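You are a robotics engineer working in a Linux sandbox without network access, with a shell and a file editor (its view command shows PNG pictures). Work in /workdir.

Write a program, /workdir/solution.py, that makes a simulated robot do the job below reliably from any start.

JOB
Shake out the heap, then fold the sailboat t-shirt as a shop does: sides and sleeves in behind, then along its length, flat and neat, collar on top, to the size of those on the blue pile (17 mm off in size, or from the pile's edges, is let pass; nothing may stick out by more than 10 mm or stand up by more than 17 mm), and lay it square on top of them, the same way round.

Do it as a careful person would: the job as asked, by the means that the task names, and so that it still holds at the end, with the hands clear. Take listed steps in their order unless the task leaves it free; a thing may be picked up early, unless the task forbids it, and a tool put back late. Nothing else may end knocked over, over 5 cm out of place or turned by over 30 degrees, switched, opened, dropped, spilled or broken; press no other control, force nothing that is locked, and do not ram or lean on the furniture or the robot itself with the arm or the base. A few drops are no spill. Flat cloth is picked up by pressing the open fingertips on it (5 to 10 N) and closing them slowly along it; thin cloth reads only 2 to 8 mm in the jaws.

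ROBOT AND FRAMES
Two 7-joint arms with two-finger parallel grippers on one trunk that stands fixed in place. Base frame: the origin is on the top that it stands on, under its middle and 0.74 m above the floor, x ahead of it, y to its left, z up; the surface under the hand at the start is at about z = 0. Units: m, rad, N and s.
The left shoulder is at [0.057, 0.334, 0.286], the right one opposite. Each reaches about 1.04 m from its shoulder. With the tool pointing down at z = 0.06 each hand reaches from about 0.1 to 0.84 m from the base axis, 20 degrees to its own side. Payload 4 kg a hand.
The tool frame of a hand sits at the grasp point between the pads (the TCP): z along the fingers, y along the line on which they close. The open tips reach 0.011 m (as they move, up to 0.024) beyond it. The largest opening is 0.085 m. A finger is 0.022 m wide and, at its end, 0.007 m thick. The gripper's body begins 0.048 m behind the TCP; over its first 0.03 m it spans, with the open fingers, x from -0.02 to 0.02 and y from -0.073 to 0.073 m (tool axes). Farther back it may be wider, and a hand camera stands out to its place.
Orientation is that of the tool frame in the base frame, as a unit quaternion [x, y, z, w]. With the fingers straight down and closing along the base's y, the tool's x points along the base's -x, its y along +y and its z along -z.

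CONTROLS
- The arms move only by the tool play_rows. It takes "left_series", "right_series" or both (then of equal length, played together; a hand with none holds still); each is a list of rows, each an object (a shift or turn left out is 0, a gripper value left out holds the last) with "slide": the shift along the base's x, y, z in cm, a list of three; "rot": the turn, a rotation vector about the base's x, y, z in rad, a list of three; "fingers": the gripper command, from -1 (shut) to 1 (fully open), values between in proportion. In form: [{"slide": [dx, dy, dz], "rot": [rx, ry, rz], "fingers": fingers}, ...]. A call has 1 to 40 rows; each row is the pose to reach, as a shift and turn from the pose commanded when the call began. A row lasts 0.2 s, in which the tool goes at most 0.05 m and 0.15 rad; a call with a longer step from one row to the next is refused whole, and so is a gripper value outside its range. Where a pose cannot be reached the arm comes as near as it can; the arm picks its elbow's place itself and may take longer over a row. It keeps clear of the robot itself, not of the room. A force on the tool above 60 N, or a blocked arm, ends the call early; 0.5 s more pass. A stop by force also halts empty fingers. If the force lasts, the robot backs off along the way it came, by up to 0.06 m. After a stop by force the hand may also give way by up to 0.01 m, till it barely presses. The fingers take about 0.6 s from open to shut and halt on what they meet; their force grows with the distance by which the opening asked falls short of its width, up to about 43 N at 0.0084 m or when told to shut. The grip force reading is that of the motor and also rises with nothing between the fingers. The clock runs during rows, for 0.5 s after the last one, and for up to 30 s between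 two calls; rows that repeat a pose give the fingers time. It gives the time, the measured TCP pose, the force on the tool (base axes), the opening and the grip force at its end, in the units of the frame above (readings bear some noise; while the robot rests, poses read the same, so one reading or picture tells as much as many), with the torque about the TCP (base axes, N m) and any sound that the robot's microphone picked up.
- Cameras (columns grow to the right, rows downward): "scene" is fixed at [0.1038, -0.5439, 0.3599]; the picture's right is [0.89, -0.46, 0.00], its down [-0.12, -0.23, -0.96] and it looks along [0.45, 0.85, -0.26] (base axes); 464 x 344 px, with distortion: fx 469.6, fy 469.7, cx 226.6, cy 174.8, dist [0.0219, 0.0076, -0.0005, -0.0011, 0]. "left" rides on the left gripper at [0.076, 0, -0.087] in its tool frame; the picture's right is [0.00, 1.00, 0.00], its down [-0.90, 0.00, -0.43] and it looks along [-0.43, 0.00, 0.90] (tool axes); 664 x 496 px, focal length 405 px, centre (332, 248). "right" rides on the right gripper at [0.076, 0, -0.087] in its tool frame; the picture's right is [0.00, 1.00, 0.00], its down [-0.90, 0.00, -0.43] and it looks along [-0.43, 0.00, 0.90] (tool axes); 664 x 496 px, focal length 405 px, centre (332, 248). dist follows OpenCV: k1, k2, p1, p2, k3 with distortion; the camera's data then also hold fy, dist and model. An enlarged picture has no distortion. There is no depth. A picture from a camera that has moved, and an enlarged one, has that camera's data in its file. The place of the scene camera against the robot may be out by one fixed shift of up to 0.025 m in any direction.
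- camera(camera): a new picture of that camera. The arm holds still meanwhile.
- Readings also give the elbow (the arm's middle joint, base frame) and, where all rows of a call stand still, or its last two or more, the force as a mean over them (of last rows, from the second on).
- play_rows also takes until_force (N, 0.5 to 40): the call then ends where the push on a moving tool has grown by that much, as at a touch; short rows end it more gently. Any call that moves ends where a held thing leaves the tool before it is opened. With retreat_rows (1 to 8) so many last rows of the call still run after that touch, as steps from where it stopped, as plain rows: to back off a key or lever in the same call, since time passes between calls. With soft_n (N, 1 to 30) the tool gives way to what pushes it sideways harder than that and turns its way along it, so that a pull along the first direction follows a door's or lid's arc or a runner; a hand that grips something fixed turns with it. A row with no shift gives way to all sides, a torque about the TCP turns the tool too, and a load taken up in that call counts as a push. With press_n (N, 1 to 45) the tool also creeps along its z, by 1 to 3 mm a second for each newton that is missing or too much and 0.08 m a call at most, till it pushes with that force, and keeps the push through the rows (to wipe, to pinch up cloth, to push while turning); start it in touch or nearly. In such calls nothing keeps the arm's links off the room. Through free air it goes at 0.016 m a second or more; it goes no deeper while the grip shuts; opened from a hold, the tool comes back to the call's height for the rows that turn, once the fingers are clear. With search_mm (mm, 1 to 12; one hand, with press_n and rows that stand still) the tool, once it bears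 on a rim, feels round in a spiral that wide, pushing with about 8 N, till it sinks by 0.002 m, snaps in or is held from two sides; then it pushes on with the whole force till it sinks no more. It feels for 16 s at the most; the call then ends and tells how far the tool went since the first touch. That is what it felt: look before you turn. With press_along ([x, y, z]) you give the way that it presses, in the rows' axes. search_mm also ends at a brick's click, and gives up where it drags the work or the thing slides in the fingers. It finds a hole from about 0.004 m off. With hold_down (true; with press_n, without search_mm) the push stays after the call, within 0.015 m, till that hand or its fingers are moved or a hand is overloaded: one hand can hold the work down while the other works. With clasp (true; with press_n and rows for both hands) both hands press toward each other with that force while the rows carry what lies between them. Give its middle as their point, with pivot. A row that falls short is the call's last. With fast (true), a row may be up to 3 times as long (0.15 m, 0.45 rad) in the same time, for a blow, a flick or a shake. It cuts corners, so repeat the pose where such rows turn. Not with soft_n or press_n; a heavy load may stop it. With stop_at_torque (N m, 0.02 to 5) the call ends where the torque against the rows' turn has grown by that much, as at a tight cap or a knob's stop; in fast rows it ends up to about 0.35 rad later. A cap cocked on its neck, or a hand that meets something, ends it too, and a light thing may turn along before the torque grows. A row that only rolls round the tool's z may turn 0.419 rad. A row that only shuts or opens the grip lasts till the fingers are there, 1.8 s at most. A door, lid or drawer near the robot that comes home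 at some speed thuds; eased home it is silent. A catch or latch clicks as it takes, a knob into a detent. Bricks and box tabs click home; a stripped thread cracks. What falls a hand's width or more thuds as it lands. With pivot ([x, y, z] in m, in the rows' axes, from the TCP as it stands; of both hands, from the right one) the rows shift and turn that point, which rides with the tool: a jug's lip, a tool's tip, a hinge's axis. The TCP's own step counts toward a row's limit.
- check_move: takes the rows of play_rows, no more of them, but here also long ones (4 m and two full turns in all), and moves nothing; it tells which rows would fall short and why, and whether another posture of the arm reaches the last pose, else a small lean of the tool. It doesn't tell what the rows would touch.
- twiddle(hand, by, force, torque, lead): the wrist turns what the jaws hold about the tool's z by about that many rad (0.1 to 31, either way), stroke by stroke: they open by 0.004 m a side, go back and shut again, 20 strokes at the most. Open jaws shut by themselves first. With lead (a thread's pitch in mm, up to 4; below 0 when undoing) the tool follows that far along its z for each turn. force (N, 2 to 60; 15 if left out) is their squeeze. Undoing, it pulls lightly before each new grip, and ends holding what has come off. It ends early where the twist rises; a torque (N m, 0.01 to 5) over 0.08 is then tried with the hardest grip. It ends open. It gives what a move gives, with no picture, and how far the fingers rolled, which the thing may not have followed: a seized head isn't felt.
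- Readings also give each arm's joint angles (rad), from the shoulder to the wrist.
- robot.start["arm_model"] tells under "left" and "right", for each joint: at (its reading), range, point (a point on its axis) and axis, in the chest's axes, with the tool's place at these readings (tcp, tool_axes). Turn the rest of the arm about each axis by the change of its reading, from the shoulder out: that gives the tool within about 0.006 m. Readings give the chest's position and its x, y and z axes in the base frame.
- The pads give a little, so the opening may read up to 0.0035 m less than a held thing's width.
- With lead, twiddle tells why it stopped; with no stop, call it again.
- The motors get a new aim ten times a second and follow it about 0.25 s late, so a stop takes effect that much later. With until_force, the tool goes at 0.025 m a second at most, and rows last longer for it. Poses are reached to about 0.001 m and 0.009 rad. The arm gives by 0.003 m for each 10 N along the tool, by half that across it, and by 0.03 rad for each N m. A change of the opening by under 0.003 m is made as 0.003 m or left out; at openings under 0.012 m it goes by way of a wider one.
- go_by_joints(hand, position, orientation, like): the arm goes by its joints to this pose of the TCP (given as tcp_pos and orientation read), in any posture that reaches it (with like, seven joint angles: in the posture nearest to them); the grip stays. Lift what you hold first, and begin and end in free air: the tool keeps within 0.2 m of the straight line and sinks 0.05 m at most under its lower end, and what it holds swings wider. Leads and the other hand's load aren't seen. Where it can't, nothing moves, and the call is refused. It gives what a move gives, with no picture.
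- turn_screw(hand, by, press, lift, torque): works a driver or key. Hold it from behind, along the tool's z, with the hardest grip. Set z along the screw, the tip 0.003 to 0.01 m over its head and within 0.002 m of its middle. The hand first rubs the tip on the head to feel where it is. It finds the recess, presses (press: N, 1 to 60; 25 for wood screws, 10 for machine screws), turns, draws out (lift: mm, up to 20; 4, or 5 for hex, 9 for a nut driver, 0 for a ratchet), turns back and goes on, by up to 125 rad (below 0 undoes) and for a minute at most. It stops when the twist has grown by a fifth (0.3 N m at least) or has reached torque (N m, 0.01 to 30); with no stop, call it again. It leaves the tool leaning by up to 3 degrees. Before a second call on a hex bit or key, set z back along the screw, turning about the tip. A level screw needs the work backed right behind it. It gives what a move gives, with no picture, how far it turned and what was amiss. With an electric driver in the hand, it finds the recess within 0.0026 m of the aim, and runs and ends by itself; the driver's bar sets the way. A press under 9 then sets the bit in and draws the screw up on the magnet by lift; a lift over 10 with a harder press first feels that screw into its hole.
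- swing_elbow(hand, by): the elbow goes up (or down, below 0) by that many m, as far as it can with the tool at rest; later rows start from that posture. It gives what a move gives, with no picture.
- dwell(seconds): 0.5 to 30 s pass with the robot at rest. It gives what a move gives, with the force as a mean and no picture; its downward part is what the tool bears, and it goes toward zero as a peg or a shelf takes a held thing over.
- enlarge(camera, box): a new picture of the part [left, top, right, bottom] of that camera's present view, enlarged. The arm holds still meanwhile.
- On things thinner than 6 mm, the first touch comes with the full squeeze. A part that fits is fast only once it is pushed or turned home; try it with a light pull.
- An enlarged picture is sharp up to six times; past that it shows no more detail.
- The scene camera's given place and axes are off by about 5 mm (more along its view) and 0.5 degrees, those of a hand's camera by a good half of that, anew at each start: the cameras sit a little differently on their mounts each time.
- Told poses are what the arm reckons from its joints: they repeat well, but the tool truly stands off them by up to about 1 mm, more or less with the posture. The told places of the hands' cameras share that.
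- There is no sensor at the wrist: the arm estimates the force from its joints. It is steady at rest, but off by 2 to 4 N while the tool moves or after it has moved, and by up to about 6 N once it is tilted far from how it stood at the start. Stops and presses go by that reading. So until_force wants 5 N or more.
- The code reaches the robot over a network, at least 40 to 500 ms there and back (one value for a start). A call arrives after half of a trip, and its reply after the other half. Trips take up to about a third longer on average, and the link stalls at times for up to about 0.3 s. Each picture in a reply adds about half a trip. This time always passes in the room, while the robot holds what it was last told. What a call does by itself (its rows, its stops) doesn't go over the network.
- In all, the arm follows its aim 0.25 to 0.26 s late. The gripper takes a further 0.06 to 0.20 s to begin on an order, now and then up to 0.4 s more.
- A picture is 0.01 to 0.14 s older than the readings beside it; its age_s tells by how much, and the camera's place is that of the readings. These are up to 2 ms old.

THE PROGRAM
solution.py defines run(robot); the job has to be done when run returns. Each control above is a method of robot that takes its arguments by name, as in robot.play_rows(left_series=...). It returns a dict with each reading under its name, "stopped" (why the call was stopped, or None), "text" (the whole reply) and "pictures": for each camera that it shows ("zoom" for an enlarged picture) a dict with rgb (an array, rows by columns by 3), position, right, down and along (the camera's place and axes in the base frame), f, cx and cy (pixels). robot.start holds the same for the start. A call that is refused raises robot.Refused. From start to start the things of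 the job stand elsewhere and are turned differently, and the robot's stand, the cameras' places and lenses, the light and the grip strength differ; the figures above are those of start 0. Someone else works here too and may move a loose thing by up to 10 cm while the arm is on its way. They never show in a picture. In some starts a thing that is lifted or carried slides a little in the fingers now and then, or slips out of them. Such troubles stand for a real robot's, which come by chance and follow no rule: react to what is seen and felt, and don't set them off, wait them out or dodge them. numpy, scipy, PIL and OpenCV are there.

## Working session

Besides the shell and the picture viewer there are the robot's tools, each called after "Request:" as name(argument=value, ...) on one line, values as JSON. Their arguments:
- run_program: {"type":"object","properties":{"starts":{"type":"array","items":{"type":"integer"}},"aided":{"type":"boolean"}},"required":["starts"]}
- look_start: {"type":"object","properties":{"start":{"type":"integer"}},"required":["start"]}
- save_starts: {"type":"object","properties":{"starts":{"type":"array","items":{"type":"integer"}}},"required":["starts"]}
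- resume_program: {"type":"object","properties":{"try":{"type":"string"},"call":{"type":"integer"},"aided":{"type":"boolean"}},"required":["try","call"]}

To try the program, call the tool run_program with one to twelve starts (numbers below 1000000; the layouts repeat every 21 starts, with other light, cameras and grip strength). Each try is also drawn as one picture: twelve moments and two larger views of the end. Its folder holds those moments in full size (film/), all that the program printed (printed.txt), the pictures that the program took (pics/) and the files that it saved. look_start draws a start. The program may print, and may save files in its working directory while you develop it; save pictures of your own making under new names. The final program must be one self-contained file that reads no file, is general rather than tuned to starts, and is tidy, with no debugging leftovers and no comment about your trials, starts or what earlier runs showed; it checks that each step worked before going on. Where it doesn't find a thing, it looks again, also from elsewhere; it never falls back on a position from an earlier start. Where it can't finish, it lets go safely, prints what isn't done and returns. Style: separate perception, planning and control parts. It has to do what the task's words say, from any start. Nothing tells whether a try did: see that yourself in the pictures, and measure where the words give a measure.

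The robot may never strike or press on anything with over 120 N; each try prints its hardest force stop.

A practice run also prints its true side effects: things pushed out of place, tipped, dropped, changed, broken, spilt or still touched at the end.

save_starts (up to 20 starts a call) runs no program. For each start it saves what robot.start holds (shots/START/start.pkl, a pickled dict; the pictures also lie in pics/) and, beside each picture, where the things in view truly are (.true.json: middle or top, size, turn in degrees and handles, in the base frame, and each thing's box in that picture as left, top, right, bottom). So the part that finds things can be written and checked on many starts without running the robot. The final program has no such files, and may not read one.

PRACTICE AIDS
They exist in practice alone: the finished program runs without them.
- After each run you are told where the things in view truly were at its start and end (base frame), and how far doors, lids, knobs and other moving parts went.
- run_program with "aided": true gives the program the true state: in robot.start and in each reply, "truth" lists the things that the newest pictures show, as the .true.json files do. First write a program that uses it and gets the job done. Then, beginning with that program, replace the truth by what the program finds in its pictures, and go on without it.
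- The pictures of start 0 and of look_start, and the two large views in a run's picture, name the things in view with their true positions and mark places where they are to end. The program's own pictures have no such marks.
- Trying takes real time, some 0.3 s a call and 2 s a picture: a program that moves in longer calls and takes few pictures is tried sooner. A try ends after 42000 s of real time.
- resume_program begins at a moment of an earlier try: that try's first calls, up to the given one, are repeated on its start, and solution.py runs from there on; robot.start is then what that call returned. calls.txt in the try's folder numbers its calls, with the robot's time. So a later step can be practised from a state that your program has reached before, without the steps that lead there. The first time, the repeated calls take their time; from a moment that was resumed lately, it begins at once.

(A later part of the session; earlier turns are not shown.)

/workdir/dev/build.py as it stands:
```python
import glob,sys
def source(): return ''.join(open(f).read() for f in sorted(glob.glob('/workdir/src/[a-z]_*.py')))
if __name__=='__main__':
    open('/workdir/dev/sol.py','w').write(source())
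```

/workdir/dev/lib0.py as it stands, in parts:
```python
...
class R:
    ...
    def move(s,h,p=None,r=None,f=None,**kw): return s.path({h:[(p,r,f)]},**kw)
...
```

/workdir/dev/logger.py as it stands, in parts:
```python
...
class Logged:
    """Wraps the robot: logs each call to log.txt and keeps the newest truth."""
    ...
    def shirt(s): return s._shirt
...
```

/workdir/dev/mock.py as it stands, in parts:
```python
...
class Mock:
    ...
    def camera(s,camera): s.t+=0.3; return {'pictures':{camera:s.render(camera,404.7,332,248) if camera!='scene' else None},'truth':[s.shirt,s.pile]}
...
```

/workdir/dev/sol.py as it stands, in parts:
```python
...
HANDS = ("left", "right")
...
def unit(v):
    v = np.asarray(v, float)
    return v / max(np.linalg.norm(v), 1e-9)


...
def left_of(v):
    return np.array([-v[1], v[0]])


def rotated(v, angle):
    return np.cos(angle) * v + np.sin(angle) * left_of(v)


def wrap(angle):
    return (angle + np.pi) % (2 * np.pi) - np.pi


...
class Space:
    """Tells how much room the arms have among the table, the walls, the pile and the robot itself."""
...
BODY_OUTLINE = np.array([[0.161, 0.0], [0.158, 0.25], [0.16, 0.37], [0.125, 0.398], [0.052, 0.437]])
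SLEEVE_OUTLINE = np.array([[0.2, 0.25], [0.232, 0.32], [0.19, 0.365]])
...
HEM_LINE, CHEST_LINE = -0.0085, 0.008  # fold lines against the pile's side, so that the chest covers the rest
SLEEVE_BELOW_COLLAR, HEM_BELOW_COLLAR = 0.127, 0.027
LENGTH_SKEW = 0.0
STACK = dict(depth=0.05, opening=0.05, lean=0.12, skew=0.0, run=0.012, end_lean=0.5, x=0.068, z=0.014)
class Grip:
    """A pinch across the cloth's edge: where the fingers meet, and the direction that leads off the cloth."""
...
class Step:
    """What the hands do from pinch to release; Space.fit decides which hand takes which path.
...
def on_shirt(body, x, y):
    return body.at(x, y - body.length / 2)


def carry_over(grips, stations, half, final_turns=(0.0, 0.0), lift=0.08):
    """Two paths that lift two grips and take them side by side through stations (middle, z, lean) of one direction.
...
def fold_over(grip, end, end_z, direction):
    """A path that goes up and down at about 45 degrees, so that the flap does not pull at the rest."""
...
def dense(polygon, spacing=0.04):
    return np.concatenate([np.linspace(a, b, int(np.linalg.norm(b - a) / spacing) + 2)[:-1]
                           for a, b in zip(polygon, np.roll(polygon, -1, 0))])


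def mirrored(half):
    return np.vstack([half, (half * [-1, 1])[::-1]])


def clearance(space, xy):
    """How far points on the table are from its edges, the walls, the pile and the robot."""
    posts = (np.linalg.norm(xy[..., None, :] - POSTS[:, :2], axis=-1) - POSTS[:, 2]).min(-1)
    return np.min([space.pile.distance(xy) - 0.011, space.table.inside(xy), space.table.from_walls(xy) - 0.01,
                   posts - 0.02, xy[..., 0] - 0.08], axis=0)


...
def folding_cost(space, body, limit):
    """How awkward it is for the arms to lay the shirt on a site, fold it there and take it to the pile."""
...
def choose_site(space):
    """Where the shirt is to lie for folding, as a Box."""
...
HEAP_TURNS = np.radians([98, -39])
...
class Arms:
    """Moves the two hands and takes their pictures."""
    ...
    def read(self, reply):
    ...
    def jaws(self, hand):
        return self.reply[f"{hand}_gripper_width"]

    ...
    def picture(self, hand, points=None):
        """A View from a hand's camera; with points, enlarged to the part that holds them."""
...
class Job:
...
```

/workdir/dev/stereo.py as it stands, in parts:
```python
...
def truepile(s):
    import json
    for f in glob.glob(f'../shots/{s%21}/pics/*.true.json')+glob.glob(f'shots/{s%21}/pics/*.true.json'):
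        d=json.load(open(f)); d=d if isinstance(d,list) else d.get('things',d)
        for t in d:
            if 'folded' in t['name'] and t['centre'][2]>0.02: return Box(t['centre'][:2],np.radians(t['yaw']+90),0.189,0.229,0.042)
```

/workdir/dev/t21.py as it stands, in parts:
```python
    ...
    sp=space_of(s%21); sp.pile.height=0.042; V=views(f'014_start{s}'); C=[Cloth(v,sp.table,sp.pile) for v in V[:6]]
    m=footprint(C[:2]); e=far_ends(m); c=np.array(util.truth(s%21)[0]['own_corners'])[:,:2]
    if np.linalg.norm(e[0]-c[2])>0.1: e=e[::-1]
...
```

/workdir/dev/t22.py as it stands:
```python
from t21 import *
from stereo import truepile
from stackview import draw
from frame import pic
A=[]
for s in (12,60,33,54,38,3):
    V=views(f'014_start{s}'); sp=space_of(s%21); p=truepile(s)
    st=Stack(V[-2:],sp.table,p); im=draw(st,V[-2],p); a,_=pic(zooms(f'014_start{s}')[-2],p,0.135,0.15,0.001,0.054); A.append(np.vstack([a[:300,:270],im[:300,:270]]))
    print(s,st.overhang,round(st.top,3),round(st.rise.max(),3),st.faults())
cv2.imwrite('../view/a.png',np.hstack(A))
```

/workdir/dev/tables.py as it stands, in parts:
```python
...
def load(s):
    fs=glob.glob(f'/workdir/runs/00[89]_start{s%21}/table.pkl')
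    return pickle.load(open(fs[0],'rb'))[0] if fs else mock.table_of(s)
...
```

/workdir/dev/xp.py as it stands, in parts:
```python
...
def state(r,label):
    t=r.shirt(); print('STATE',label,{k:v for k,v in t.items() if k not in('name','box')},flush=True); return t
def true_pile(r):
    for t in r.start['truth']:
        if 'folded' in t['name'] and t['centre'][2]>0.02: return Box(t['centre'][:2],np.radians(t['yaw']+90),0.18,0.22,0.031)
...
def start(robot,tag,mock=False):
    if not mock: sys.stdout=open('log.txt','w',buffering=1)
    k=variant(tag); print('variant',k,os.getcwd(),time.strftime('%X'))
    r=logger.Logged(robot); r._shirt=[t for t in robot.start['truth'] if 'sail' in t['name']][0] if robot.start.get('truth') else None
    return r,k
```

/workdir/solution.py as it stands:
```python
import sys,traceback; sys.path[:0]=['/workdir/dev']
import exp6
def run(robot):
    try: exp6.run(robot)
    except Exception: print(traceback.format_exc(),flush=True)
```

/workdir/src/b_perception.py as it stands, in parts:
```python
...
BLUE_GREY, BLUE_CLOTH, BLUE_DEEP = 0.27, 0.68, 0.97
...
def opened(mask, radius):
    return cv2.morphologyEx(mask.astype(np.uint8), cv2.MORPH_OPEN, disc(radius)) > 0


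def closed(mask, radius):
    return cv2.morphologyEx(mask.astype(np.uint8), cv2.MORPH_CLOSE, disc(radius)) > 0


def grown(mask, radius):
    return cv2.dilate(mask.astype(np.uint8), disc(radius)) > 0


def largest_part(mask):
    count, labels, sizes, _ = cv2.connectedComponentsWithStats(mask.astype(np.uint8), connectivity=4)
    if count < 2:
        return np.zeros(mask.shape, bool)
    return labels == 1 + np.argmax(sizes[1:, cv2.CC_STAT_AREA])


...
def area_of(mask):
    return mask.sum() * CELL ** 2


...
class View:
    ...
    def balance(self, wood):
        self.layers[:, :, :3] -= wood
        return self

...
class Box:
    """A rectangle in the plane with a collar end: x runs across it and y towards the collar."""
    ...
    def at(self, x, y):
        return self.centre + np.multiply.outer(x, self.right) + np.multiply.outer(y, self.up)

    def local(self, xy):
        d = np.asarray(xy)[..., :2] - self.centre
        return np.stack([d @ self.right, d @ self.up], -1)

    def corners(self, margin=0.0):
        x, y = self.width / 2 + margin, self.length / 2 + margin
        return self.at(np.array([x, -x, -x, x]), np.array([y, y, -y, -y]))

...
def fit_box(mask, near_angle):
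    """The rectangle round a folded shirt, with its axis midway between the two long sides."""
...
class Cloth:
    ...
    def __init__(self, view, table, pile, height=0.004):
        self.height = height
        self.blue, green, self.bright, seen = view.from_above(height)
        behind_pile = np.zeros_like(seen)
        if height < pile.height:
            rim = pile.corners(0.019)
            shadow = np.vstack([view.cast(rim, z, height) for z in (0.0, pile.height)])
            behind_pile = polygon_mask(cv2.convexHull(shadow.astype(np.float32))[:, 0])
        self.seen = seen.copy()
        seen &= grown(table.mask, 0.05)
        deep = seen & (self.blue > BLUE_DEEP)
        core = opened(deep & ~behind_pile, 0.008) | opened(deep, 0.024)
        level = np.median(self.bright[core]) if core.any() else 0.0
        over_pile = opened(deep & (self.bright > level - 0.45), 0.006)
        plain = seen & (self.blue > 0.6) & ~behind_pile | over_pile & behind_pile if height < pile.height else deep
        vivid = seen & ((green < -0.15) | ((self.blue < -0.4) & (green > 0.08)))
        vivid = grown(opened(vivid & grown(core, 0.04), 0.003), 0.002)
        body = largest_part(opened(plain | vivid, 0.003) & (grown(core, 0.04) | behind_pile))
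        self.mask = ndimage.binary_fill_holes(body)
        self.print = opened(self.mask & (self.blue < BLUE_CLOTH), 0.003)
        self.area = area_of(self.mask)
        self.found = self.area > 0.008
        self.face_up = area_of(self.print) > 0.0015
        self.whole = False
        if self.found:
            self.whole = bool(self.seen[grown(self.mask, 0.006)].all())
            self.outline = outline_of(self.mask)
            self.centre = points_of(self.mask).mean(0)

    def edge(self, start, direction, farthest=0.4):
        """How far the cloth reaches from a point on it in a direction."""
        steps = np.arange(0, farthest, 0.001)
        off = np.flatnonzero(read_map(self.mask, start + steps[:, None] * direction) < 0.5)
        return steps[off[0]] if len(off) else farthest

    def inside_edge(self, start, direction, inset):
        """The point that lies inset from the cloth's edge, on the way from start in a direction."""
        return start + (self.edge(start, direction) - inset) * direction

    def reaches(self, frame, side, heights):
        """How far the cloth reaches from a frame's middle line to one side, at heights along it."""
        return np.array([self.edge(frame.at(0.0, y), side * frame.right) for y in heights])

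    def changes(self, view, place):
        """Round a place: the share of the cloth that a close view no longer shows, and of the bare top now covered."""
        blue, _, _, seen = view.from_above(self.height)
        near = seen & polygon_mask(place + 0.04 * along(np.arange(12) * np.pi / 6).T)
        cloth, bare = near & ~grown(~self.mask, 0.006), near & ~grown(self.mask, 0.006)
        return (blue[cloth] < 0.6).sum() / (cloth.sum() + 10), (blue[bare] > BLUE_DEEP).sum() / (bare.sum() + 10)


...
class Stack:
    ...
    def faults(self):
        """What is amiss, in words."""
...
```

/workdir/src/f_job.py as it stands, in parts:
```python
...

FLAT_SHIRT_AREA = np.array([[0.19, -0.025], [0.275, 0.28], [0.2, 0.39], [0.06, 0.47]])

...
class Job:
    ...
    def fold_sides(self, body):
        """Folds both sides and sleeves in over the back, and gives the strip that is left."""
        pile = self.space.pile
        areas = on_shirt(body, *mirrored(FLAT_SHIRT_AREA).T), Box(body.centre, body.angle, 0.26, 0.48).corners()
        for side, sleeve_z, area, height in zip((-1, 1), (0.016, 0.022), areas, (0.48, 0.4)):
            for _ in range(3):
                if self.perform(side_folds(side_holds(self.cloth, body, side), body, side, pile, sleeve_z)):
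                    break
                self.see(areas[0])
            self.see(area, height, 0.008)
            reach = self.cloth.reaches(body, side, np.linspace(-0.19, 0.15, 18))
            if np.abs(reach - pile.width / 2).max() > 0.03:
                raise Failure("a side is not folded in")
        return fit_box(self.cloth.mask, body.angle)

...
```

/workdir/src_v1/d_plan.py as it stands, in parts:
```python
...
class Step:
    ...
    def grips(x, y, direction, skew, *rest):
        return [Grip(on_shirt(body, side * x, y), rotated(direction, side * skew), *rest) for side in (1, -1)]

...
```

View /workdir/view/a.png

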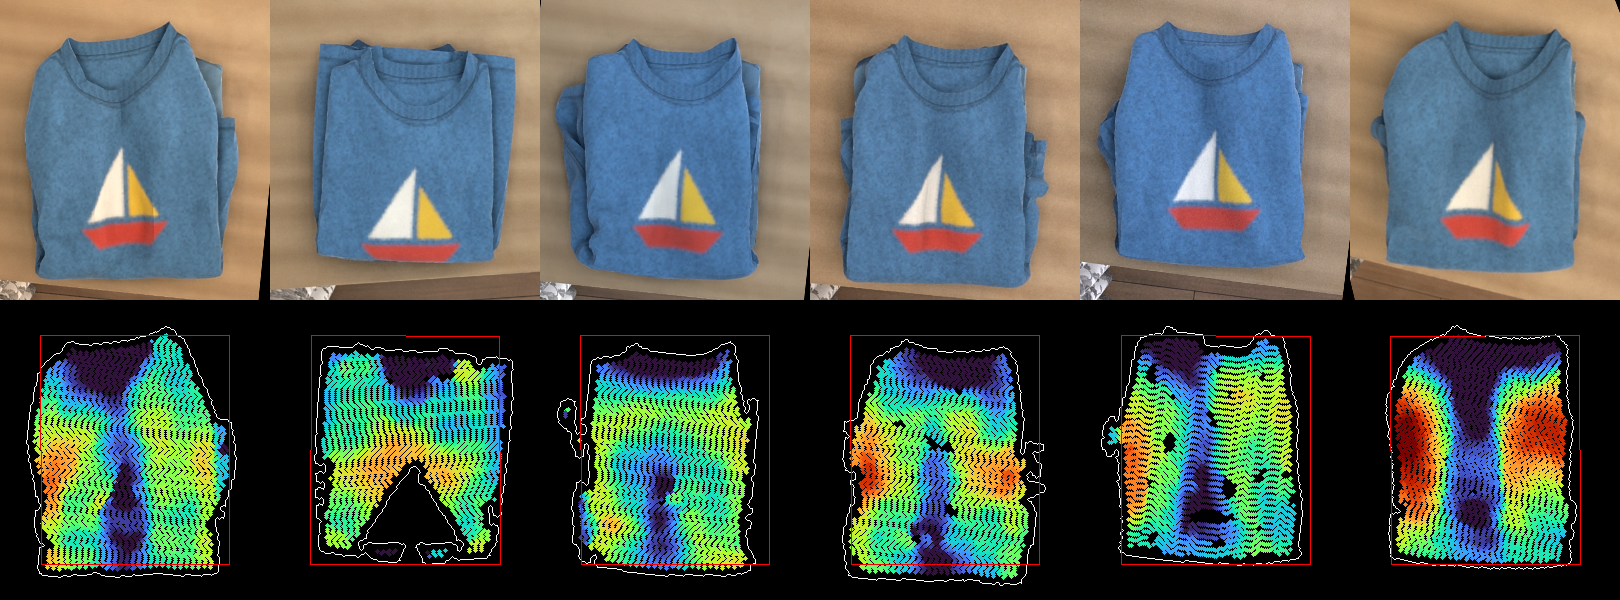

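```bash
cd /workdir && python - <<'EOF'
p='/workdir/src/b_perception.py'; s=open(p).read()
s=s.replace('''        vivid = grown(opened(vivid & grown(core, 0.04), 0.003), 0.002)
        body = largest_part(opened(plain | vivid, 0.003) & (grown(core, 0.04) | behind_pile))
''','''        body = opened(plain | vivid & grown(core, 0.04), 0.002) & (grown(core, 0.04) | behind_pile)
        body = largest_part(opened(closed(body, 0.006), 0.003))
''')
s=s.replace("self.print = opened(self.mask & (self.blue < BLUE_CLOTH), 0.003)","self.print = opened(self.mask & (self.blue < BLUE_CLOTH), 0.004)")
open(p,'w').write(s)
EOF
cd dev && python build.py && python t22.py && python t21.py 2>&1 | cut -c1-200
cat > exp7.py <<'EOF'
from xp import *
import sol
B=dict(depth=0.05,opening=0.05,lean=0.12,skew=0.0,run=0.012,end_lean=0.5,x=0.068,z=0.014)
T=np.radians
V={
 24:dict(S={}),
 28:dict(S=dict(skew=0.4),LENGTH_SKEW=0.37,HEAP_TURNS=T([90,90])),
 29+21*9:dict(S=dict(lean=0.0,end_lean=0.8),CHEST_LINE=0.0115),
 32:dict(S=dict(lean=0.25,opening=0.06),HEAP_TURNS=T([90,90]),SLEEVE_BELOW_COLLAR=0.105),
 33+21*9:dict(S=dict(depth=0.042,opening=0.045),HEM_BELOW_COLLAR=0.02,CHEST_LINE=0.0055),
 34:dict(S=dict(run=0.0,end_lean=0.8,skew=0.4),HEAP_TURNS=T([90,90]),LENGTH_SKEW=0.37),
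 38+21*9:dict(S=dict(depth=0.042,opening=0.05,lean=0.25,end_lean=0.8),HEM_BELOW_COLLAR=0.02),
 39+21*9:dict(S=dict(run=0.024,x=0.06),SLEEVE_BELOW_COLLAR=0.105,CHEST_LINE=0.0115),
 21:dict(S=dict(depth=0.056,opening=0.065),HEAP_TURNS=T([90,90])),
 25:dict(S=dict(x=0.074,skew=0.4,end_lean=0.8),SLEEVE_BELOW_COLLAR=0.14),
 30:dict(P2=1,LENGTH_SKEW=0.37),
 23:dict(S={},HEAP_TURNS=T([90,90])),
}
class X(Job):
    def see(s,*a,**k):
        o=Job.see(s,*a,**k); state(s.r,'see'); c=o[0]; print('SEEN',s.r.n,c.whole,round(c.area,4),c.face_up); return o
    def find_pile(s,*a):
        Job.find_pile(s,*a); p=s.space.pile; t=true_pile(s.r) if s.r.start.get('truth') else None
        print('PILE',s.r.n,p.centre,round(p.angle,3),*np.round([p.width,p.length,p.height],4),*([t.local(p.centre),round(wrap(p.angle-t.angle),3)] if t else []))
    def approach(s,steps):
        o=Job.approach(s,steps); st,move,grips,_=o
        print('PLAN',s.r.n,st.drawback,{h:(p[0],p[-1],round(np.abs(p[:,4:]).max(),2)) for h,p in move.items()}); return o
    def has_moved(s,grips):
        ch=np.array([s.cloth.changes(s.arms.picture(h).balance(s.arms.wood[h]),g.place) for h,g in grips.items()]); print('HOVER',ch.ravel()); return False
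    def perform(s,steps):
        o=Job.perform(s,steps); print('DID',o,s.r.n,time.strftime('%X')); return o
    def spread(s,o):
        print('SITE',s.site.centre,s.site.angle); b=Job.spread(s,o); print('BODY',s.site.local(b.centre),wrap(b.angle-s.site.angle),b.width,b.length); s.body=b; return b
    def fold_sides(s,b):
        o=Job.fold_sides(s,b); print('STRIP',b.local(o.centre),wrap(o.angle-b.angle),o.width,o.length,[s.cloth.reaches(b,q,np.linspace(-0.19,0.15,7)) for q in(1,-1)]); return o
    def fold_length(s,st):
        if s.v.get('P2'):
            g=[Grip(s.cloth.inside_edge(st.at(q*(st.width/2-0.025),0),st.up,0.024),rotated(st.up,-q*0.37),0.008) for q in(-1,1)]
            s.perform([Step(g,[fold_over(k,st.at(st.local(k.place)[0],2*(0.208-st.length/2)-st.local(k.place)[1]),0.024,-st.up) for k in g],0.04,0.03)])
            s.see(Box(st.at(0,-0.11),st.angle,0.27,0.32).corners(),0.34,0.012); return fit_box(s.cloth.mask,st.angle+np.pi)
        o=Job.fold_length(s,st); print('PACKET',st.local(o.centre),wrap(o.angle-st.angle),o.width,o.length); s.r.camera(camera='scene'); return o
    def inspect(s):
        o=Job.inspect(s); state(s.r,'inspect'); print('STACK',s.r.n,o.overhang,round(o.top,3),round(o.rise.max(),3),o.faults()); s.r.camera(camera='scene'); return o
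def low_drag(pk,pile):
    U=pile.up; g=[Grip(pk.at(q*0.066,0.01-pk.length/2),rotated(-pk.up,q*0.2),0.008,0.3) for q in(1,-1)]; end=pile.at(0,0.01-pk.length/2); top=pile.height
    stn=[(pile.at(0,0.1),0.14,-0.3*U),(pile.at(0,0.0),0.12,-0.3*U),(end+0.03*U,top+0.04,-0.3*U),(end,top+0.016,-0.3*U)]
    return [Step(g,carry_over(g,stn,0.066,[0.2,-0.2],0.05),0.045,0.03)]
def run(robot,mock=None):
    if mock is None: sys.stdout=open('log.txt','w',buffering=1)
    n=mock if mock is not None else int(os.getcwd().split('start')[-1]); v=V.get(n,{}); print('V',n,v,time.strftime('%X'))
    r=logger.Logged(robot); r._shirt=[t for t in robot.start['truth'] if 'sail' in t['name']][0] if robot.start.get('truth') else {}
    sol.STACK.update(B); sol.STACK.update(v.get('S',{}))
    for k,x in v.items():
        if k.isupper() and len(k)>2: assert hasattr(sol,k); setattr(sol,k,x)
    X.r=r; X.v=v; sol.Job=X
    if v.get('P2'):
        keep=X.stack
        def stack(s,pk): sol.stackings=low_drag; return keep(s,pk)
        X.stack=stack
    flat=sol.lies_flat
    def lies(c,b):
        o=flat(c,b); print('FLAT',o,round(b.width,3),round(b.length,3),np.array([c.edge(b.at(x,0.0),b.up)-b.length/2 for x in(-0.11,0.11)]),[c.reaches(b,q,(0.0,0.06,0.12)) for q in(1,-1)]); return o
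    sol.lies_flat=lies
    hold=Arms.pinch
    def pinch(a,g,o): hold(a,g,o); print('JAWS',[a.jaws(h) for h in g])
    Arms.pinch=pinch
    rel=Arms.release
    def release(a,*x): print('HELD',[a.jaws(h) for h in HANDS]); rel(a,*x)
    Arms.release=release
    sol.run(r); print('done',time.strftime('%X'))
EOF
cat > t16.py <<'EOF'
import sys,io,contextlib,traceback,mock,importlib,sol,tables,time,numpy as np
from sol import *
exp=importlib.import_module(sys.argv[1])
def clipx(P,lo,hi): return np.c_[P[:,0].clip(lo,hi),P[:,1]]
SH=mirrored(np.array([[0.161,0],[0.158,0.25],[0.2,0.25],[0.232,0.32],[0.19,0.365],[0.125,0.398],[0.052,0.437]]))
JOB=[None]; init=Job.__init__
def spy(s,r): JOB[0]=s; init(s,r)
Job.__init__=spy
keep=sol.choose_shake_out
def cso(*a): o=keep(*a); JOB[0].area=o[1]; return o
sol.choose_shake_out=cso
sol.relief=lambda views,places:np.full(len(places),0.039 if len(places)>0 else 0)
def hook():
    n=[0]
    def h(s,w0):
        if w0['left']<0.001 and s.w['left']>0.01:
            job=JOB[0]; i=min(n[0],5); n[0]+=1
            strip=clipx(SH,-0.092,0.092); pk=np.c_[strip[:,0],strip[:,1].clip(0.21,1)]
            put=lambda P:on_shirt(job.site,*P.T)
            P=[job.area.at(*np.array([[0.155,-0.12],[0.16,0.02],[0.21,0.1],[0.05,0.16],[-0.05,0.16],[-0.21,0.1],[-0.16,0.02],[-0.155,-0.12]]).T),put(SH),put(clipx(SH,-0.092,1)),put(strip),put(pk),job.space.pile.corners()][i]
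            s.polys=[(P,(65,110,150),0.054 if i==5 else 0.004)]
    return h
s=int(sys.argv[2]); m=mock.Mock(s%21,tables.load(s%21),True); m.hook=hook()
c=np.array(m.shirt['own_corners'])[:,:2]; u=unit(c[2]-c[3]); mid=(c[2]+c[3])/2
m.polys=[(np.array([c[2]+0.012*u,mid+0.09*left_of(u)-0.02*u,c[3]-0.022*u,mid-0.09*left_of(u)-0.02*u]),(65,110,150))]
buf=io.StringIO(); t=time.time()
try:
    with contextlib.redirect_stdout(buf): exp.run(m,s)
except Exception: print(traceback.format_exc()[-700:])
L=buf.getvalue().split('\n')
print(s,'t',round(m.t),'worst',round(m.worst,3),'cpu',round(time.time()-t,1),*[l[:90] for l in L if l.startswith(('SITE','Not','The'))],'db',*[l.split()[2] for l in L if l.startswith('PLAN')],'mock',buf.getvalue().count('MOCK'),flush=True)
open(f'/tmp/mock{s}.txt','w').write(buf.getvalue())
EOF
python t16.py exp7 24; grep -v '^#' /tmp/mock24.txt | grep -v ^STATE | cut -c1-220 | head -50
```

```text
12 [0.006 0.014 0.009 0.012] 0.059 0.013 ['it is not the size of the pile']
60 [ 0.014 -0.004 -0.006 -0.003] 0.057 0.011 []
33 [-0.012  0.024 -0.006  0.011] 0.062 0.009 ['it is not square on the pile']
54 [ 0.005  0.009 -0.004  0.02 ] 0.06 0.016 ['it is not square on the pile']
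38 [-0.007  0.02   0.009  0.001] 0.067 0.014 ['it is not square on the pile']
3 [0.003 0.012 0.01  0.004] 0.066 0.021 ['a part of it stands up']
12 ends [ 571  655 1533 1521] [0.119 0.119] |0:- p2 |2:hem0.297 p30 0.325 0.286 False |3:hem0.283 p0 0.312 0.443 True |4:- p0 |5:- p0
33 ends [ 562  640 1508 1522] [0.12  0.119] |0:- p2 |2:hem0.294 p1 0.321 0.271 False |3:hem0.300 p0 0.321 0.440 True |4:- p0 |5:- p0
54 ends [ 566  650 1529 1566] [0.121 0.119] |0:- p2 |2:hem0.302 p31 0.327 0.284 False |3:hem0.285 p0 0.312 0.446 True |4:- p0 |5:- p0
75 ends [ 535  616 1498 1524] [0.121 0.12 ] |0:- p2 |2:hem0.298 p2 0.327 0.247 False |3:hem0.298 p0 0.323 0.449 True |4:- p0 |5:- p0
18 ends [ 572  651 1536 1549] [0.12 0.12] |0:- p2 |2:hem0.295 p14 0.318 0.235 False |3:hem0.303 p0 0.294 0.365 False |4:hem0.304 p0 |5:hem0.314 p0
39 ends [ 553  622 1513 1519] [0.122 0.121] |0:- p2 |2:hem0.300 p27 0.324 0.281 False |3:hem0.293 p0 0.317 0.442 True |4:hem0.255 p0 |5:- p0
60 ends [ 564  624 1522 1512] [0.121 0.121] |0:- p2 |2:hem0.298 p0 0.323 0.287 False |3:hem0.304 p0 0.320 0.442 True |4:- p0 |5:- p0
81 ends [ 573  643 1547 1554] [0.122 0.121] |0:- p2 |2:hem0.297 p29 0.323 0.286 False |3:hem0.298 p0 0.320 0.439 True |4:- p0 |5:- p0
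17 ends [ 543  738 1485 1668] [0.123 0.116] |0:- p0 |2:hem0.291 p11 0.322 0.245 False |3:hem0.295 p0 0.323 0.445 True |4:- p0 |5:- p0
38 ends [ 564  749 1498 1695] [0.121 0.114] |0:- p0 |2:hem0.295 p0 0.321 0.276 False |3:hem0.306 p0 0.327 0.437 True |4:- p0 |5:- p0
59 ends [ 559  714 1494 1640] [0.123 0.117] |0:- p0 |2:hem0.291 p11 0.321 0.241 False |3:hem0.309 p0 0.311 0.326 False |4:hem0.310 p0 |5:- p0
3 ends [ 597  626 1563 1507] [0.12  0.121] |0:- p2 |2:hem0.292 p30 0.318 0.280 False |3:hem0.293 p0 0.320 0.439 False |4:hem0.268 p0 |5:- p0
24 t 140 worst -0.014 cpu 13.9 SITE [ 0.47 -0.11] 1.7453292519943295 Not done: the shirt is on the pile, but the print is not on top. db 0.0 0.0 0.0 0.0 0.0 0.0 mock 2
V 24 {'S': {}} 13:18:50
PILE 14 [0.394 0.253] -1.327 0.1885 0.2284 0.042 [-0.    -0.001] -0.001
SITE [ 0.47 -0.11] 1.7453292519943295
SEEN 18 True 0.0216 False
PLAN 21 0.0 {'left': (array([ 0.556,  0.011,  0.004, -0.87 ,  0.   ,  0.   ]), array([ 0.278,  0.082,  0.012, -0.494,  0.   ,  0.   ]), np.float64(0.0)), 'right': (array([ 0.658, -0.153,  0.004,  3.022,  0.   ,  0.   ]),
HOVER [0. 0. 0. 0.]
JAWS [0.005, 0.005]
HELD [0.005, 0.005]
DID True 32 13:19:03
SEEN 35 True 0.0899 False
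PLAN 38 0.0 {'left': (array([ 0.21 , -0.145,  0.004, -0.494,  0.   ,  0.   ]), array([ 0.353, -0.328,  0.012,  0.175,  0.141,  0.141]), np.float64(0.2)), 'right': (array([ 0.47 , -0.285,  0.004, -0.494,  0.   ,  0.   ]),
HOVER [0. 0. 0. 0.]
JAWS [0.005, 0.005]
HELD [0.005, 0.005]
DID True 49 13:19:03
SEEN 52 True 0.1474 False
FLAT True 0.322 0.44 [-0.033 -0.032] [array([0.16 , 0.216, 0.215]), array([0.16 , 0.214, 0.215])]
BODY [-0.    -0.001] 0.0037828643697235265 0.322 0.43959470675277335
PLAN 55 0.0 {'left': (array([ 0.252, -0.056,  0.004, -1.392,  0.   ,  0.   ]), array([ 0.453, -0.02 ,  0.016, -1.392,  0.394,  0.071]), np.float64(0.39)), 'right': (array([ 0.372, -0.339,  0.004, -1.392,  0.   ,  0.   ])
HOVER [0. 0. 0. 0.]
JAWS [0.005, 0.005]
HELD [0.005, 0.005]
DID True 63 13:19:03
SEEN 66 True 0.1121 False
PLAN 69 0.0 {'left': (array([ 0.656,  0.017,  0.004, -1.392,  0.   ,  0.   ]), array([ 0.452, -0.02 ,  0.022, -1.392, -0.394, -0.071]), np.float64(0.39)), 'right': (array([ 0.641, -0.289,  0.004, -1.392,  0.   ,  0.   ])
HOVER [0. 0. 0. 0.]
JAWS [0.005, 0.005]
HELD [0.005, 0.005]
DID True 77 13:19:04
SEEN 80 True 0.0782 False
STRIP [ 0. -0.] -0.004033285587804691 0.186098163285495 0.4365971730559358 [array([0.092, 0.092, 0.092, 0.092, 0.092, 0.094, 0.094]), array([0.092, 0.092, 0.092, 0.092, 0.092, 0.092, 0.092])]
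  MOCK tight -0.014 4 {'left': (array([ 0.43, -0.34,  0.1 ]), np.float64(-0.014)), 'right': (array([ 0.57, -0.31,  0.1 ]), np.float64(0.138))}
  MOCK tight -0.011 5 {'left': (array([ 0.43, -0.34,  0.08]), np.float64(-0.011)), 'right': (array([ 0.57, -0.31,  0.07]), np.float64(0.125))}
PLAN 83 0.0 {'left': (array([ 0.438, -0.314,  0.008,  0.174, -0.406, -0.072]), array([ 0.378,  0.042,  0.024,  0.174, -0.494, -0.03 ]), np.float64(0.49)), 'right': (array([ 0.57 , -0.29 ,  0.008,  0.174,  0.   ,  0.   ])
HOVER [0. 0. 0. 0.]
JAWS [0.005, 0.005]
HELD [0.005, 0.005]
DID True 91 13:19:04
PILE 97 [0.394 0.252] -1.326 0.1884 0.2282 0.042 [ 0. -0.] 0.001
SEEN 100 True 0.0393 False
PACKET [-0.     0.105] 0.0001295095746192132 0.18403326264154224 0.22630658668612674
PLAN 104 0.0 {'left': (array([0.508, 0.066, 0.008, 0.174, 0.016, 0.125]), array([ 0.475,  0.208,  0.056,  0.245,  0.263, -0.344]), np.float64(0.41)), 'right': (array([ 0.374,  0.042,  0.008,  3.316, -0.021,  0.118]), arr
HOVER [0. 0. 0. 0.]
JAWS [0.005, 0.005]
HELD [0.005, 0.005]
DID True 112 13:19:04
STACK 118 [-0.    -0.    -0.001 -0.001] 0.039 0.0 ['the print is not on top']
Not done: the shirt is on the pile, but the print is not on top.
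done 13:19:04
```

```bash
cd /workdir && python - <<'EOF'
p='/workdir/src/b_perception.py'; s=open(p).read()
s=s.replace("self.print = opened(self.mask & (self.blue < BLUE_CLOTH), 0.004)","self.print = opened(self.mask & vivid, 0.002)")
s=s.replace("area_of(self.print) > 0.0015","area_of(self.print) > 0.0004")
open(p,'w').write(s)
EOF
cd dev && python build.py && python t21.py 2>&1 | grep -o ' p[0-9]*' | tr -d '\n'; echo; for s in 28 218 32 222 34 227 228 21 25 30 23; do echo $s; done | xargs -P2 -I{} python t16.py exp7 {} | cut -c1-200
```

```text
 p2 p27 p0 p0 p0 p2 p1 p0 p0 p0 p2 p28 p0 p0 p0 p2 p0 p0 p0 p0 p2 p2 p0 p0 p0 p2 p23 p0 p0 p0 p2 p0 p0 p0 p0 p2 p26 p0 p0 p0 p0 p2 p0 p0 p0 p0 p0 p0 p0 p0 p0 p3 p0 p0 p0 p2 p26 p0 p0 p0
28 t 146 worst -0.004 cpu 12.3 SITE [ 0.39 -0.11] 6.1086523819801535 Not done: the shirt is on the pile, but the print is not on top. db 0.0 0.0 0.0 0.0 0.0 4.0 mock 0
218 t 145 worst -0.004 cpu 12.4 SITE [ 0.38 -0.11] 5.934119456780721 Not done: the shirt is on the pile, but the print is not on top. db 0.0 0.0 0.0 0.0 0.0 4.0 mock 0
32 t 149 worst -0.006 cpu 13.6 SITE [ 0.37 -0.11] 1.5707963267948966 Not done: the shirt is on the pile, but the print is not on top. db 0.0 0.0 0.0 0.0 3.0 0.0 mock 0
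222 t 143 worst -0.016 cpu 18.9 SITE [ 0.49 -0.12] 1.5707963267948966 Not done: the shirt is on the pile, but the print is not on top. db 0.0 0.0 0.0 0.0 0.0 0.0 mock 4
34 t 144 worst 0.001 cpu 11.5 SITE [ 0.38 -0.12] 1.5707963267948966 Not done: the shirt is on the pile, but the print is not on top. db 0.0 0.0 0.0 1.7999999999999998 3.0 0.0 mock 0
228 t 141 worst -0.008 cpu 15.9 SITE [ 0.45 -0.11] 1.5707963267948966 Not done: the shirt is on the pile, but the print is not on top. db 0.0 0.0 0.0 0.0 0.0 0.0 mock 0
21 t 144 worst -0.024 cpu 12.5 SITE [ 0.39 -0.14] 1.5707963267948966 Not done: the shirt is on the pile, but the print is not on top. db 0.0 0.0 0.0 1.7999999999999998 1.5 0.0 mock 8
227 t 158 worst -0.038 cpu 39.8 SITE [0.38 0.13] 5.235987755982989 Not done: the shirt is on the pile, but the print is not on top. db 0.0 0.0 0.0 0.0 0.0 0.0 mock 14
25 t 149 worst 0.001 cpu 11.7 SITE [ 0.38 -0.12] 1.7453292519943295 Not done: the shirt is on the pile, but the print is not on top. db 0.0 0.0 1.7999999999999998 0.0 1.5 0.0 mock 0
30 t 143 worst -0.002 cpu 9.7 SITE [ 0.4  -0.13] 6.1086523819801535 Not done: the shirt is on the pile, but the print is not on top. db 0.0 0.0 0.0 0.0 0.0 0.0 mock 0
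23 t 143 worst -0.007 cpu 9.5 SITE [ 0.43 -0.16] 0.17453292519943295 Not done: the shirt is on the pile, but the print is not on top. db 0.0 0.0 0.0 0.0 1.5 4.0 mock 0
```

```bash
cd /workdir/dev && cat > t23.py <<'EOF'
from sol import *
import sol,tables,util,sys,time
from stereo import truepile
def space_of(s):
    sp=Space(); sp.table=tables.load(s%21); sp.pile=truepile(s); return sp
if __name__=='__main__':
  for s in map(int,sys.argv[1:]):
    sp=space_of(s); t=time.time(); b=choose_site(sp); log=[]; keep=sol.ranked
    def spy(*a): o=keep(*a); log.append('%.0f(%.1f)'%(o[0][0],o[0][1].drawback)); return o
    sol.ranked=spy; sol.folding_cost(sp,b,1e9); sol.ranked=keep
    cb=clearance(sp,on_shirt(b,*dense(mirrored(BODY_OUTLINE)).T)).min(); cs=clearance(sp,on_shirt(b,*mirrored(SLEEVE_OUTLINE).T)).min()
    print(s,np.round(b.centre,2),round(np.degrees(b.angle)),'clear %.3f %.3f'%(cb,cs),*log,'pile',np.round(sp.pile.centre,2),round(np.degrees(sp.pile.angle)),'cpu',round(time.time()-t),flush=True)
EOF
(python t23.py 0 2 3 4 7 8 9 11 & python t23.py 12 13 17 18 1 6 14 15 19; wait); grep -B1 -A1 MOCK /tmp/mock227.txt | cut -c1-170 | head -24;  grep MOCK /tmp/mock21.txt | cut -c1-170 | head
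```

```text
0 [ 0.4  -0.14] 90 clear 0.020 0.010 3(1.8) 1(0.0) 2(0.0) 3(1.5) 3(0.0) pile [0.27 0.21] -75 cpu 8
12 [ 0.48 -0.12] 90 clear 0.026 0.120 1(0.0) 0(0.0) 1(0.0) 2(0.0) 2(0.0) pile [0.52 0.26] -84 cpu 15
2 [ 0.43 -0.16] 10 clear 0.012 0.003 2(0.0) 1(0.0) 6(0.0) 3(1.5) 5(4.0) pile [0.35 0.16] 243 cpu 7
13 [ 0.4  -0.11] 100 clear 0.025 0.017 3(0.0) 0(0.0) 1(0.0) 4(0.0) 2(0.0) pile [0.29 0.25] -75 cpu 5
3 [ 0.48 -0.11] 100 clear 0.026 0.040 0(0.0) 0(0.0) 2(0.0) 3(0.0) 1(0.0) pile [0.39 0.25] -76 cpu 9
4 [ 0.39 -0.12] 100 clear 0.011 0.020 1(0.0) 1(0.0) 1(0.0) 4(3.0) 2(0.0) pile [0.26 0.22] -79 cpu 7
7 [ 0.42 -0.11] 0 clear 0.028 0.036 0(0.0) 1(0.0) 2(0.0) 1(0.0) 4(0.0) pile [0.34 0.23] 248 cpu 7
8 [ 0.38 -0.11] 340 clear 0.025 0.008 0(0.0) 0(0.0) 2(0.0) 2(0.0) 6(4.0) pile [0.49 0.21] -89 cpu 8
17 [0.38 0.1 ] 20 clear 0.038 0.016 0(0.0) 0(0.0) 3(0.0) 3(0.0) 1(0.0) pile [ 0.57 -0.2 ] 187 cpu 31
9 [ 0.38 -0.13] 350 clear 0.027 0.003 0(0.0) 0(0.0) 2(0.0) 3(1.5) 6(0.0) pile [0.38 0.2 ] 266 cpu 7
11 [ 0.37 -0.11] 90 clear 0.027 0.021 2(0.0) 1(0.0) 1(0.0) 4(3.0) 2(0.0) pile [0.31 0.26] -83 cpu 8
18 [ 0.44 -0.11] 100 clear 0.024 0.073 0(0.0) 0(0.0) 1(0.0) 2(0.0) 2(0.0) pile [0.44 0.27] 266 cpu 11
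1 [ 0.32 -0.11] 100 clear 0.024 -0.006 5(1.8) 33(0.0) 2(0.0) 4(3.0) 2(0.0) pile [0.32 0.26] -86 cpu 18
6 [ 0.29 -0.08] 80 clear -0.005 -0.017 5(1.8) 3(0.0) 12(0.0) 7(3.0) 3(0.0) pile [0.26 0.27] 267 cpu 23
14 [ 0.4  -0.16] 90 clear -0.006 -0.004 4(1.8) 4(0.0) 1(0.0) 3(1.5) 2(0.0) pile [0.25 0.14] -62 cpu 10
15 [ 0.4  -0.17] 350 clear 0.025 -0.037 0(0.0) 0(0.0) 3(0.0) 5(1.5) 4(0.0) pile [0.44 0.16] -79 cpu 10
19 [ 0.46 -0.01] 230 clear 0.024 -0.043 0(0.0) 0(0.0) 0(0.0) 2(1.5) 21(0.0) pile [0.21 0.2 ] -54 cpu 20
#1 check_move n=12 {} real=0 t=None
  MOCK tight -0.034 0 {'left': (array([ 0.45, -0.02,  0.38]), np.float64(0.06)), 'right': (array([ 0.29, -0.36,  0.28]), np.float64(-0.034))}
  MOCK tight -0.03 1 {'left': (array([ 0.45, -0.  ,  0.39]), np.float64(0.061)), 'right': (array([ 0.29, -0.36,  0.28]), np.float64(-0.03))}
  MOCK tight -0.029 2 {'left': (array([0.44, 0.02, 0.39]), np.float64(0.062)), 'right': (array([ 0.29, -0.36,  0.28]), np.float64(-0.029))}
  MOCK tight -0.03 3 {'left': (array([0.44, 0.04, 0.4 ]), np.float64(0.062)), 'right': (array([ 0.29, -0.36,  0.28]), np.float64(-0.03))}
  MOCK tight -0.03 4 {'left': (array([0.43, 0.05, 0.41]), np.float64(0.061)), 'right': (array([ 0.29, -0.37,  0.28]), np.float64(-0.03))}
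  MOCK tight -0.03 5 {'left': (array([0.43, 0.07, 0.42]), np.float64(0.06)), 'right': (array([ 0.29, -0.37,  0.28]), np.float64(-0.03))}
  MOCK tight -0.03 6 {'left': (array([0.42, 0.09, 0.42]), np.float64(0.058)), 'right': (array([ 0.29, -0.37,  0.29]), np.float64(-0.03))}
  MOCK tight -0.03 7 {'left': (array([0.42, 0.11, 0.43]), np.float64(0.053)), 'right': (array([ 0.29, -0.37,  0.29]), np.float64(-0.03))}
  MOCK tight -0.03 8 {'left': (array([0.41, 0.13, 0.44]), np.float64(0.046)), 'right': (array([ 0.29, -0.38,  0.29]), np.float64(-0.03))}
  MOCK tight -0.03 9 {'left': (array([0.41, 0.14, 0.44]), np.float64(0.04)), 'right': (array([ 0.29, -0.38,  0.29]), np.float64(-0.03))}
  MOCK tight -0.03 10 {'left': (array([0.4 , 0.16, 0.45]), np.float64(0.035)), 'right': (array([ 0.29, -0.38,  0.29]), np.float64(-0.03))}
  MOCK tight -0.038 11 {'left': (array([0.4 , 0.17, 0.45]), np.float64(0.032)), 'right': (array([ 0.29, -0.35,  0.28]), np.float64(-0.038))}
#2 play_rows n=12 {'fast': True} real=0 t=3.4 l:[0.4, 0.17, 0.454] w=0.0850 g=10 F=[0, 0, 0] q=[0.4, 0.2, 0.0, 1.2, 0.0, 1.8, -0.4] e=[0.12, 0.3, 0.7] r:[0.294, -0.354, 0
--
#56 check_move n=8 {} real=0 t=None
  MOCK tight -0.014 6 {'left': (array([0.41, 0.39, 0.1 ]), np.float64(0.086)), 'right': (array([0.62, 0.15, 0.1 ]), np.float64(-0.014))}
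  MOCK tight -0.01 7 {'left': (array([0.41, 0.39, 0.07]), np.float64(0.067)), 'right': (array([0.62, 0.15, 0.07]), np.float64(-0.01))}
#57 play_rows n=8 {'fast': True} real=0 t=80.0 l:[0.411, 0.387, 0.072] w=0.0360 g=10 F=[0, 0, 0] q=[-0.1, 0.5, 0.0, 2.1, 0.1, 0.5, 1.1] e=[0.26, 0.36, 0.65] r:[0.625, 0.1
  MOCK tight -0.014 6 {'left': (array([ 0.17, -0.05,  0.07]), np.float64(0.076)), 'right': (array([ 0.23, -0.36,  0.07]), np.float64(-0.014))}
  MOCK tight -0.021 0 {'left': (array([ 0.17, -0.05,  0.04]), np.float64(0.059)), 'right': (array([ 0.23, -0.36,  0.04]), np.float64(-0.021))}
  MOCK tight -0.024 1 {'left': (array([ 0.17, -0.05,  0.03]), np.float64(0.05)), 'right': (array([ 0.23, -0.36,  0.03]), np.float64(-0.024))}
  MOCK tight -0.024 0 {'left': (array([ 0.17, -0.05,  0.03]), np.float64(0.05)), 'right': (array([ 0.23, -0.36,  0.03]), np.float64(-0.024))}
  MOCK tight -0.024 1 {'left': (array([ 0.17, -0.05,  0.03]), np.float64(0.05)), 'right': (array([ 0.23, -0.36,  0.03]), np.float64(-0.024))}
  MOCK tight -0.022 2 {'left': (array([ 0.17, -0.05,  0.03]), np.float64(0.051)), 'right': (array([ 0.24, -0.36,  0.03]), np.float64(-0.022))}
  MOCK tight -0.019 3 {'left': (array([ 0.17, -0.05,  0.03]), np.float64(0.051)), 'right': (array([ 0.24, -0.36,  0.03]), np.float64(-0.019))}
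  MOCK tight -0.017 4 {'left': (array([ 0.17, -0.05,  0.03]), np.float64(0.051)), 'right': (array([ 0.24, -0.36,  0.03]), np.float64(-0.017))}
```

```bash
cd /workdir && sed -i 's/if np.abs(reach - pile.width \/ 2).max() > 0.03:/if np.abs(reach - pile.width \/ 2).max() > SIDE_TOLERANCE:/; s/^FLAT_SHIRT_AREA = /SIDE_TOLERANCE = 0.06\nFLAT_SHIRT_AREA = /' src/f_job.py && python dev/build.py && sed -i 's/exp6/exp7/g' solution.py && cat solution.py && cd dev && python t16.py exp7 24
```

```text
import sys,traceback; sys.path[:0]=['/workdir/dev']
import exp7
def run(robot):
    try: exp7.run(robot)
    except Exception: print(traceback.format_exc(),flush=True)
24 t 140 worst -0.014 cpu 14.4 SITE [ 0.47 -0.11] 1.7453292519943295 Not done: the shirt is on the pile, but the print is not on top. db 0.0 0.0 0.0 0.0 0.0 0.0 mock 2
```

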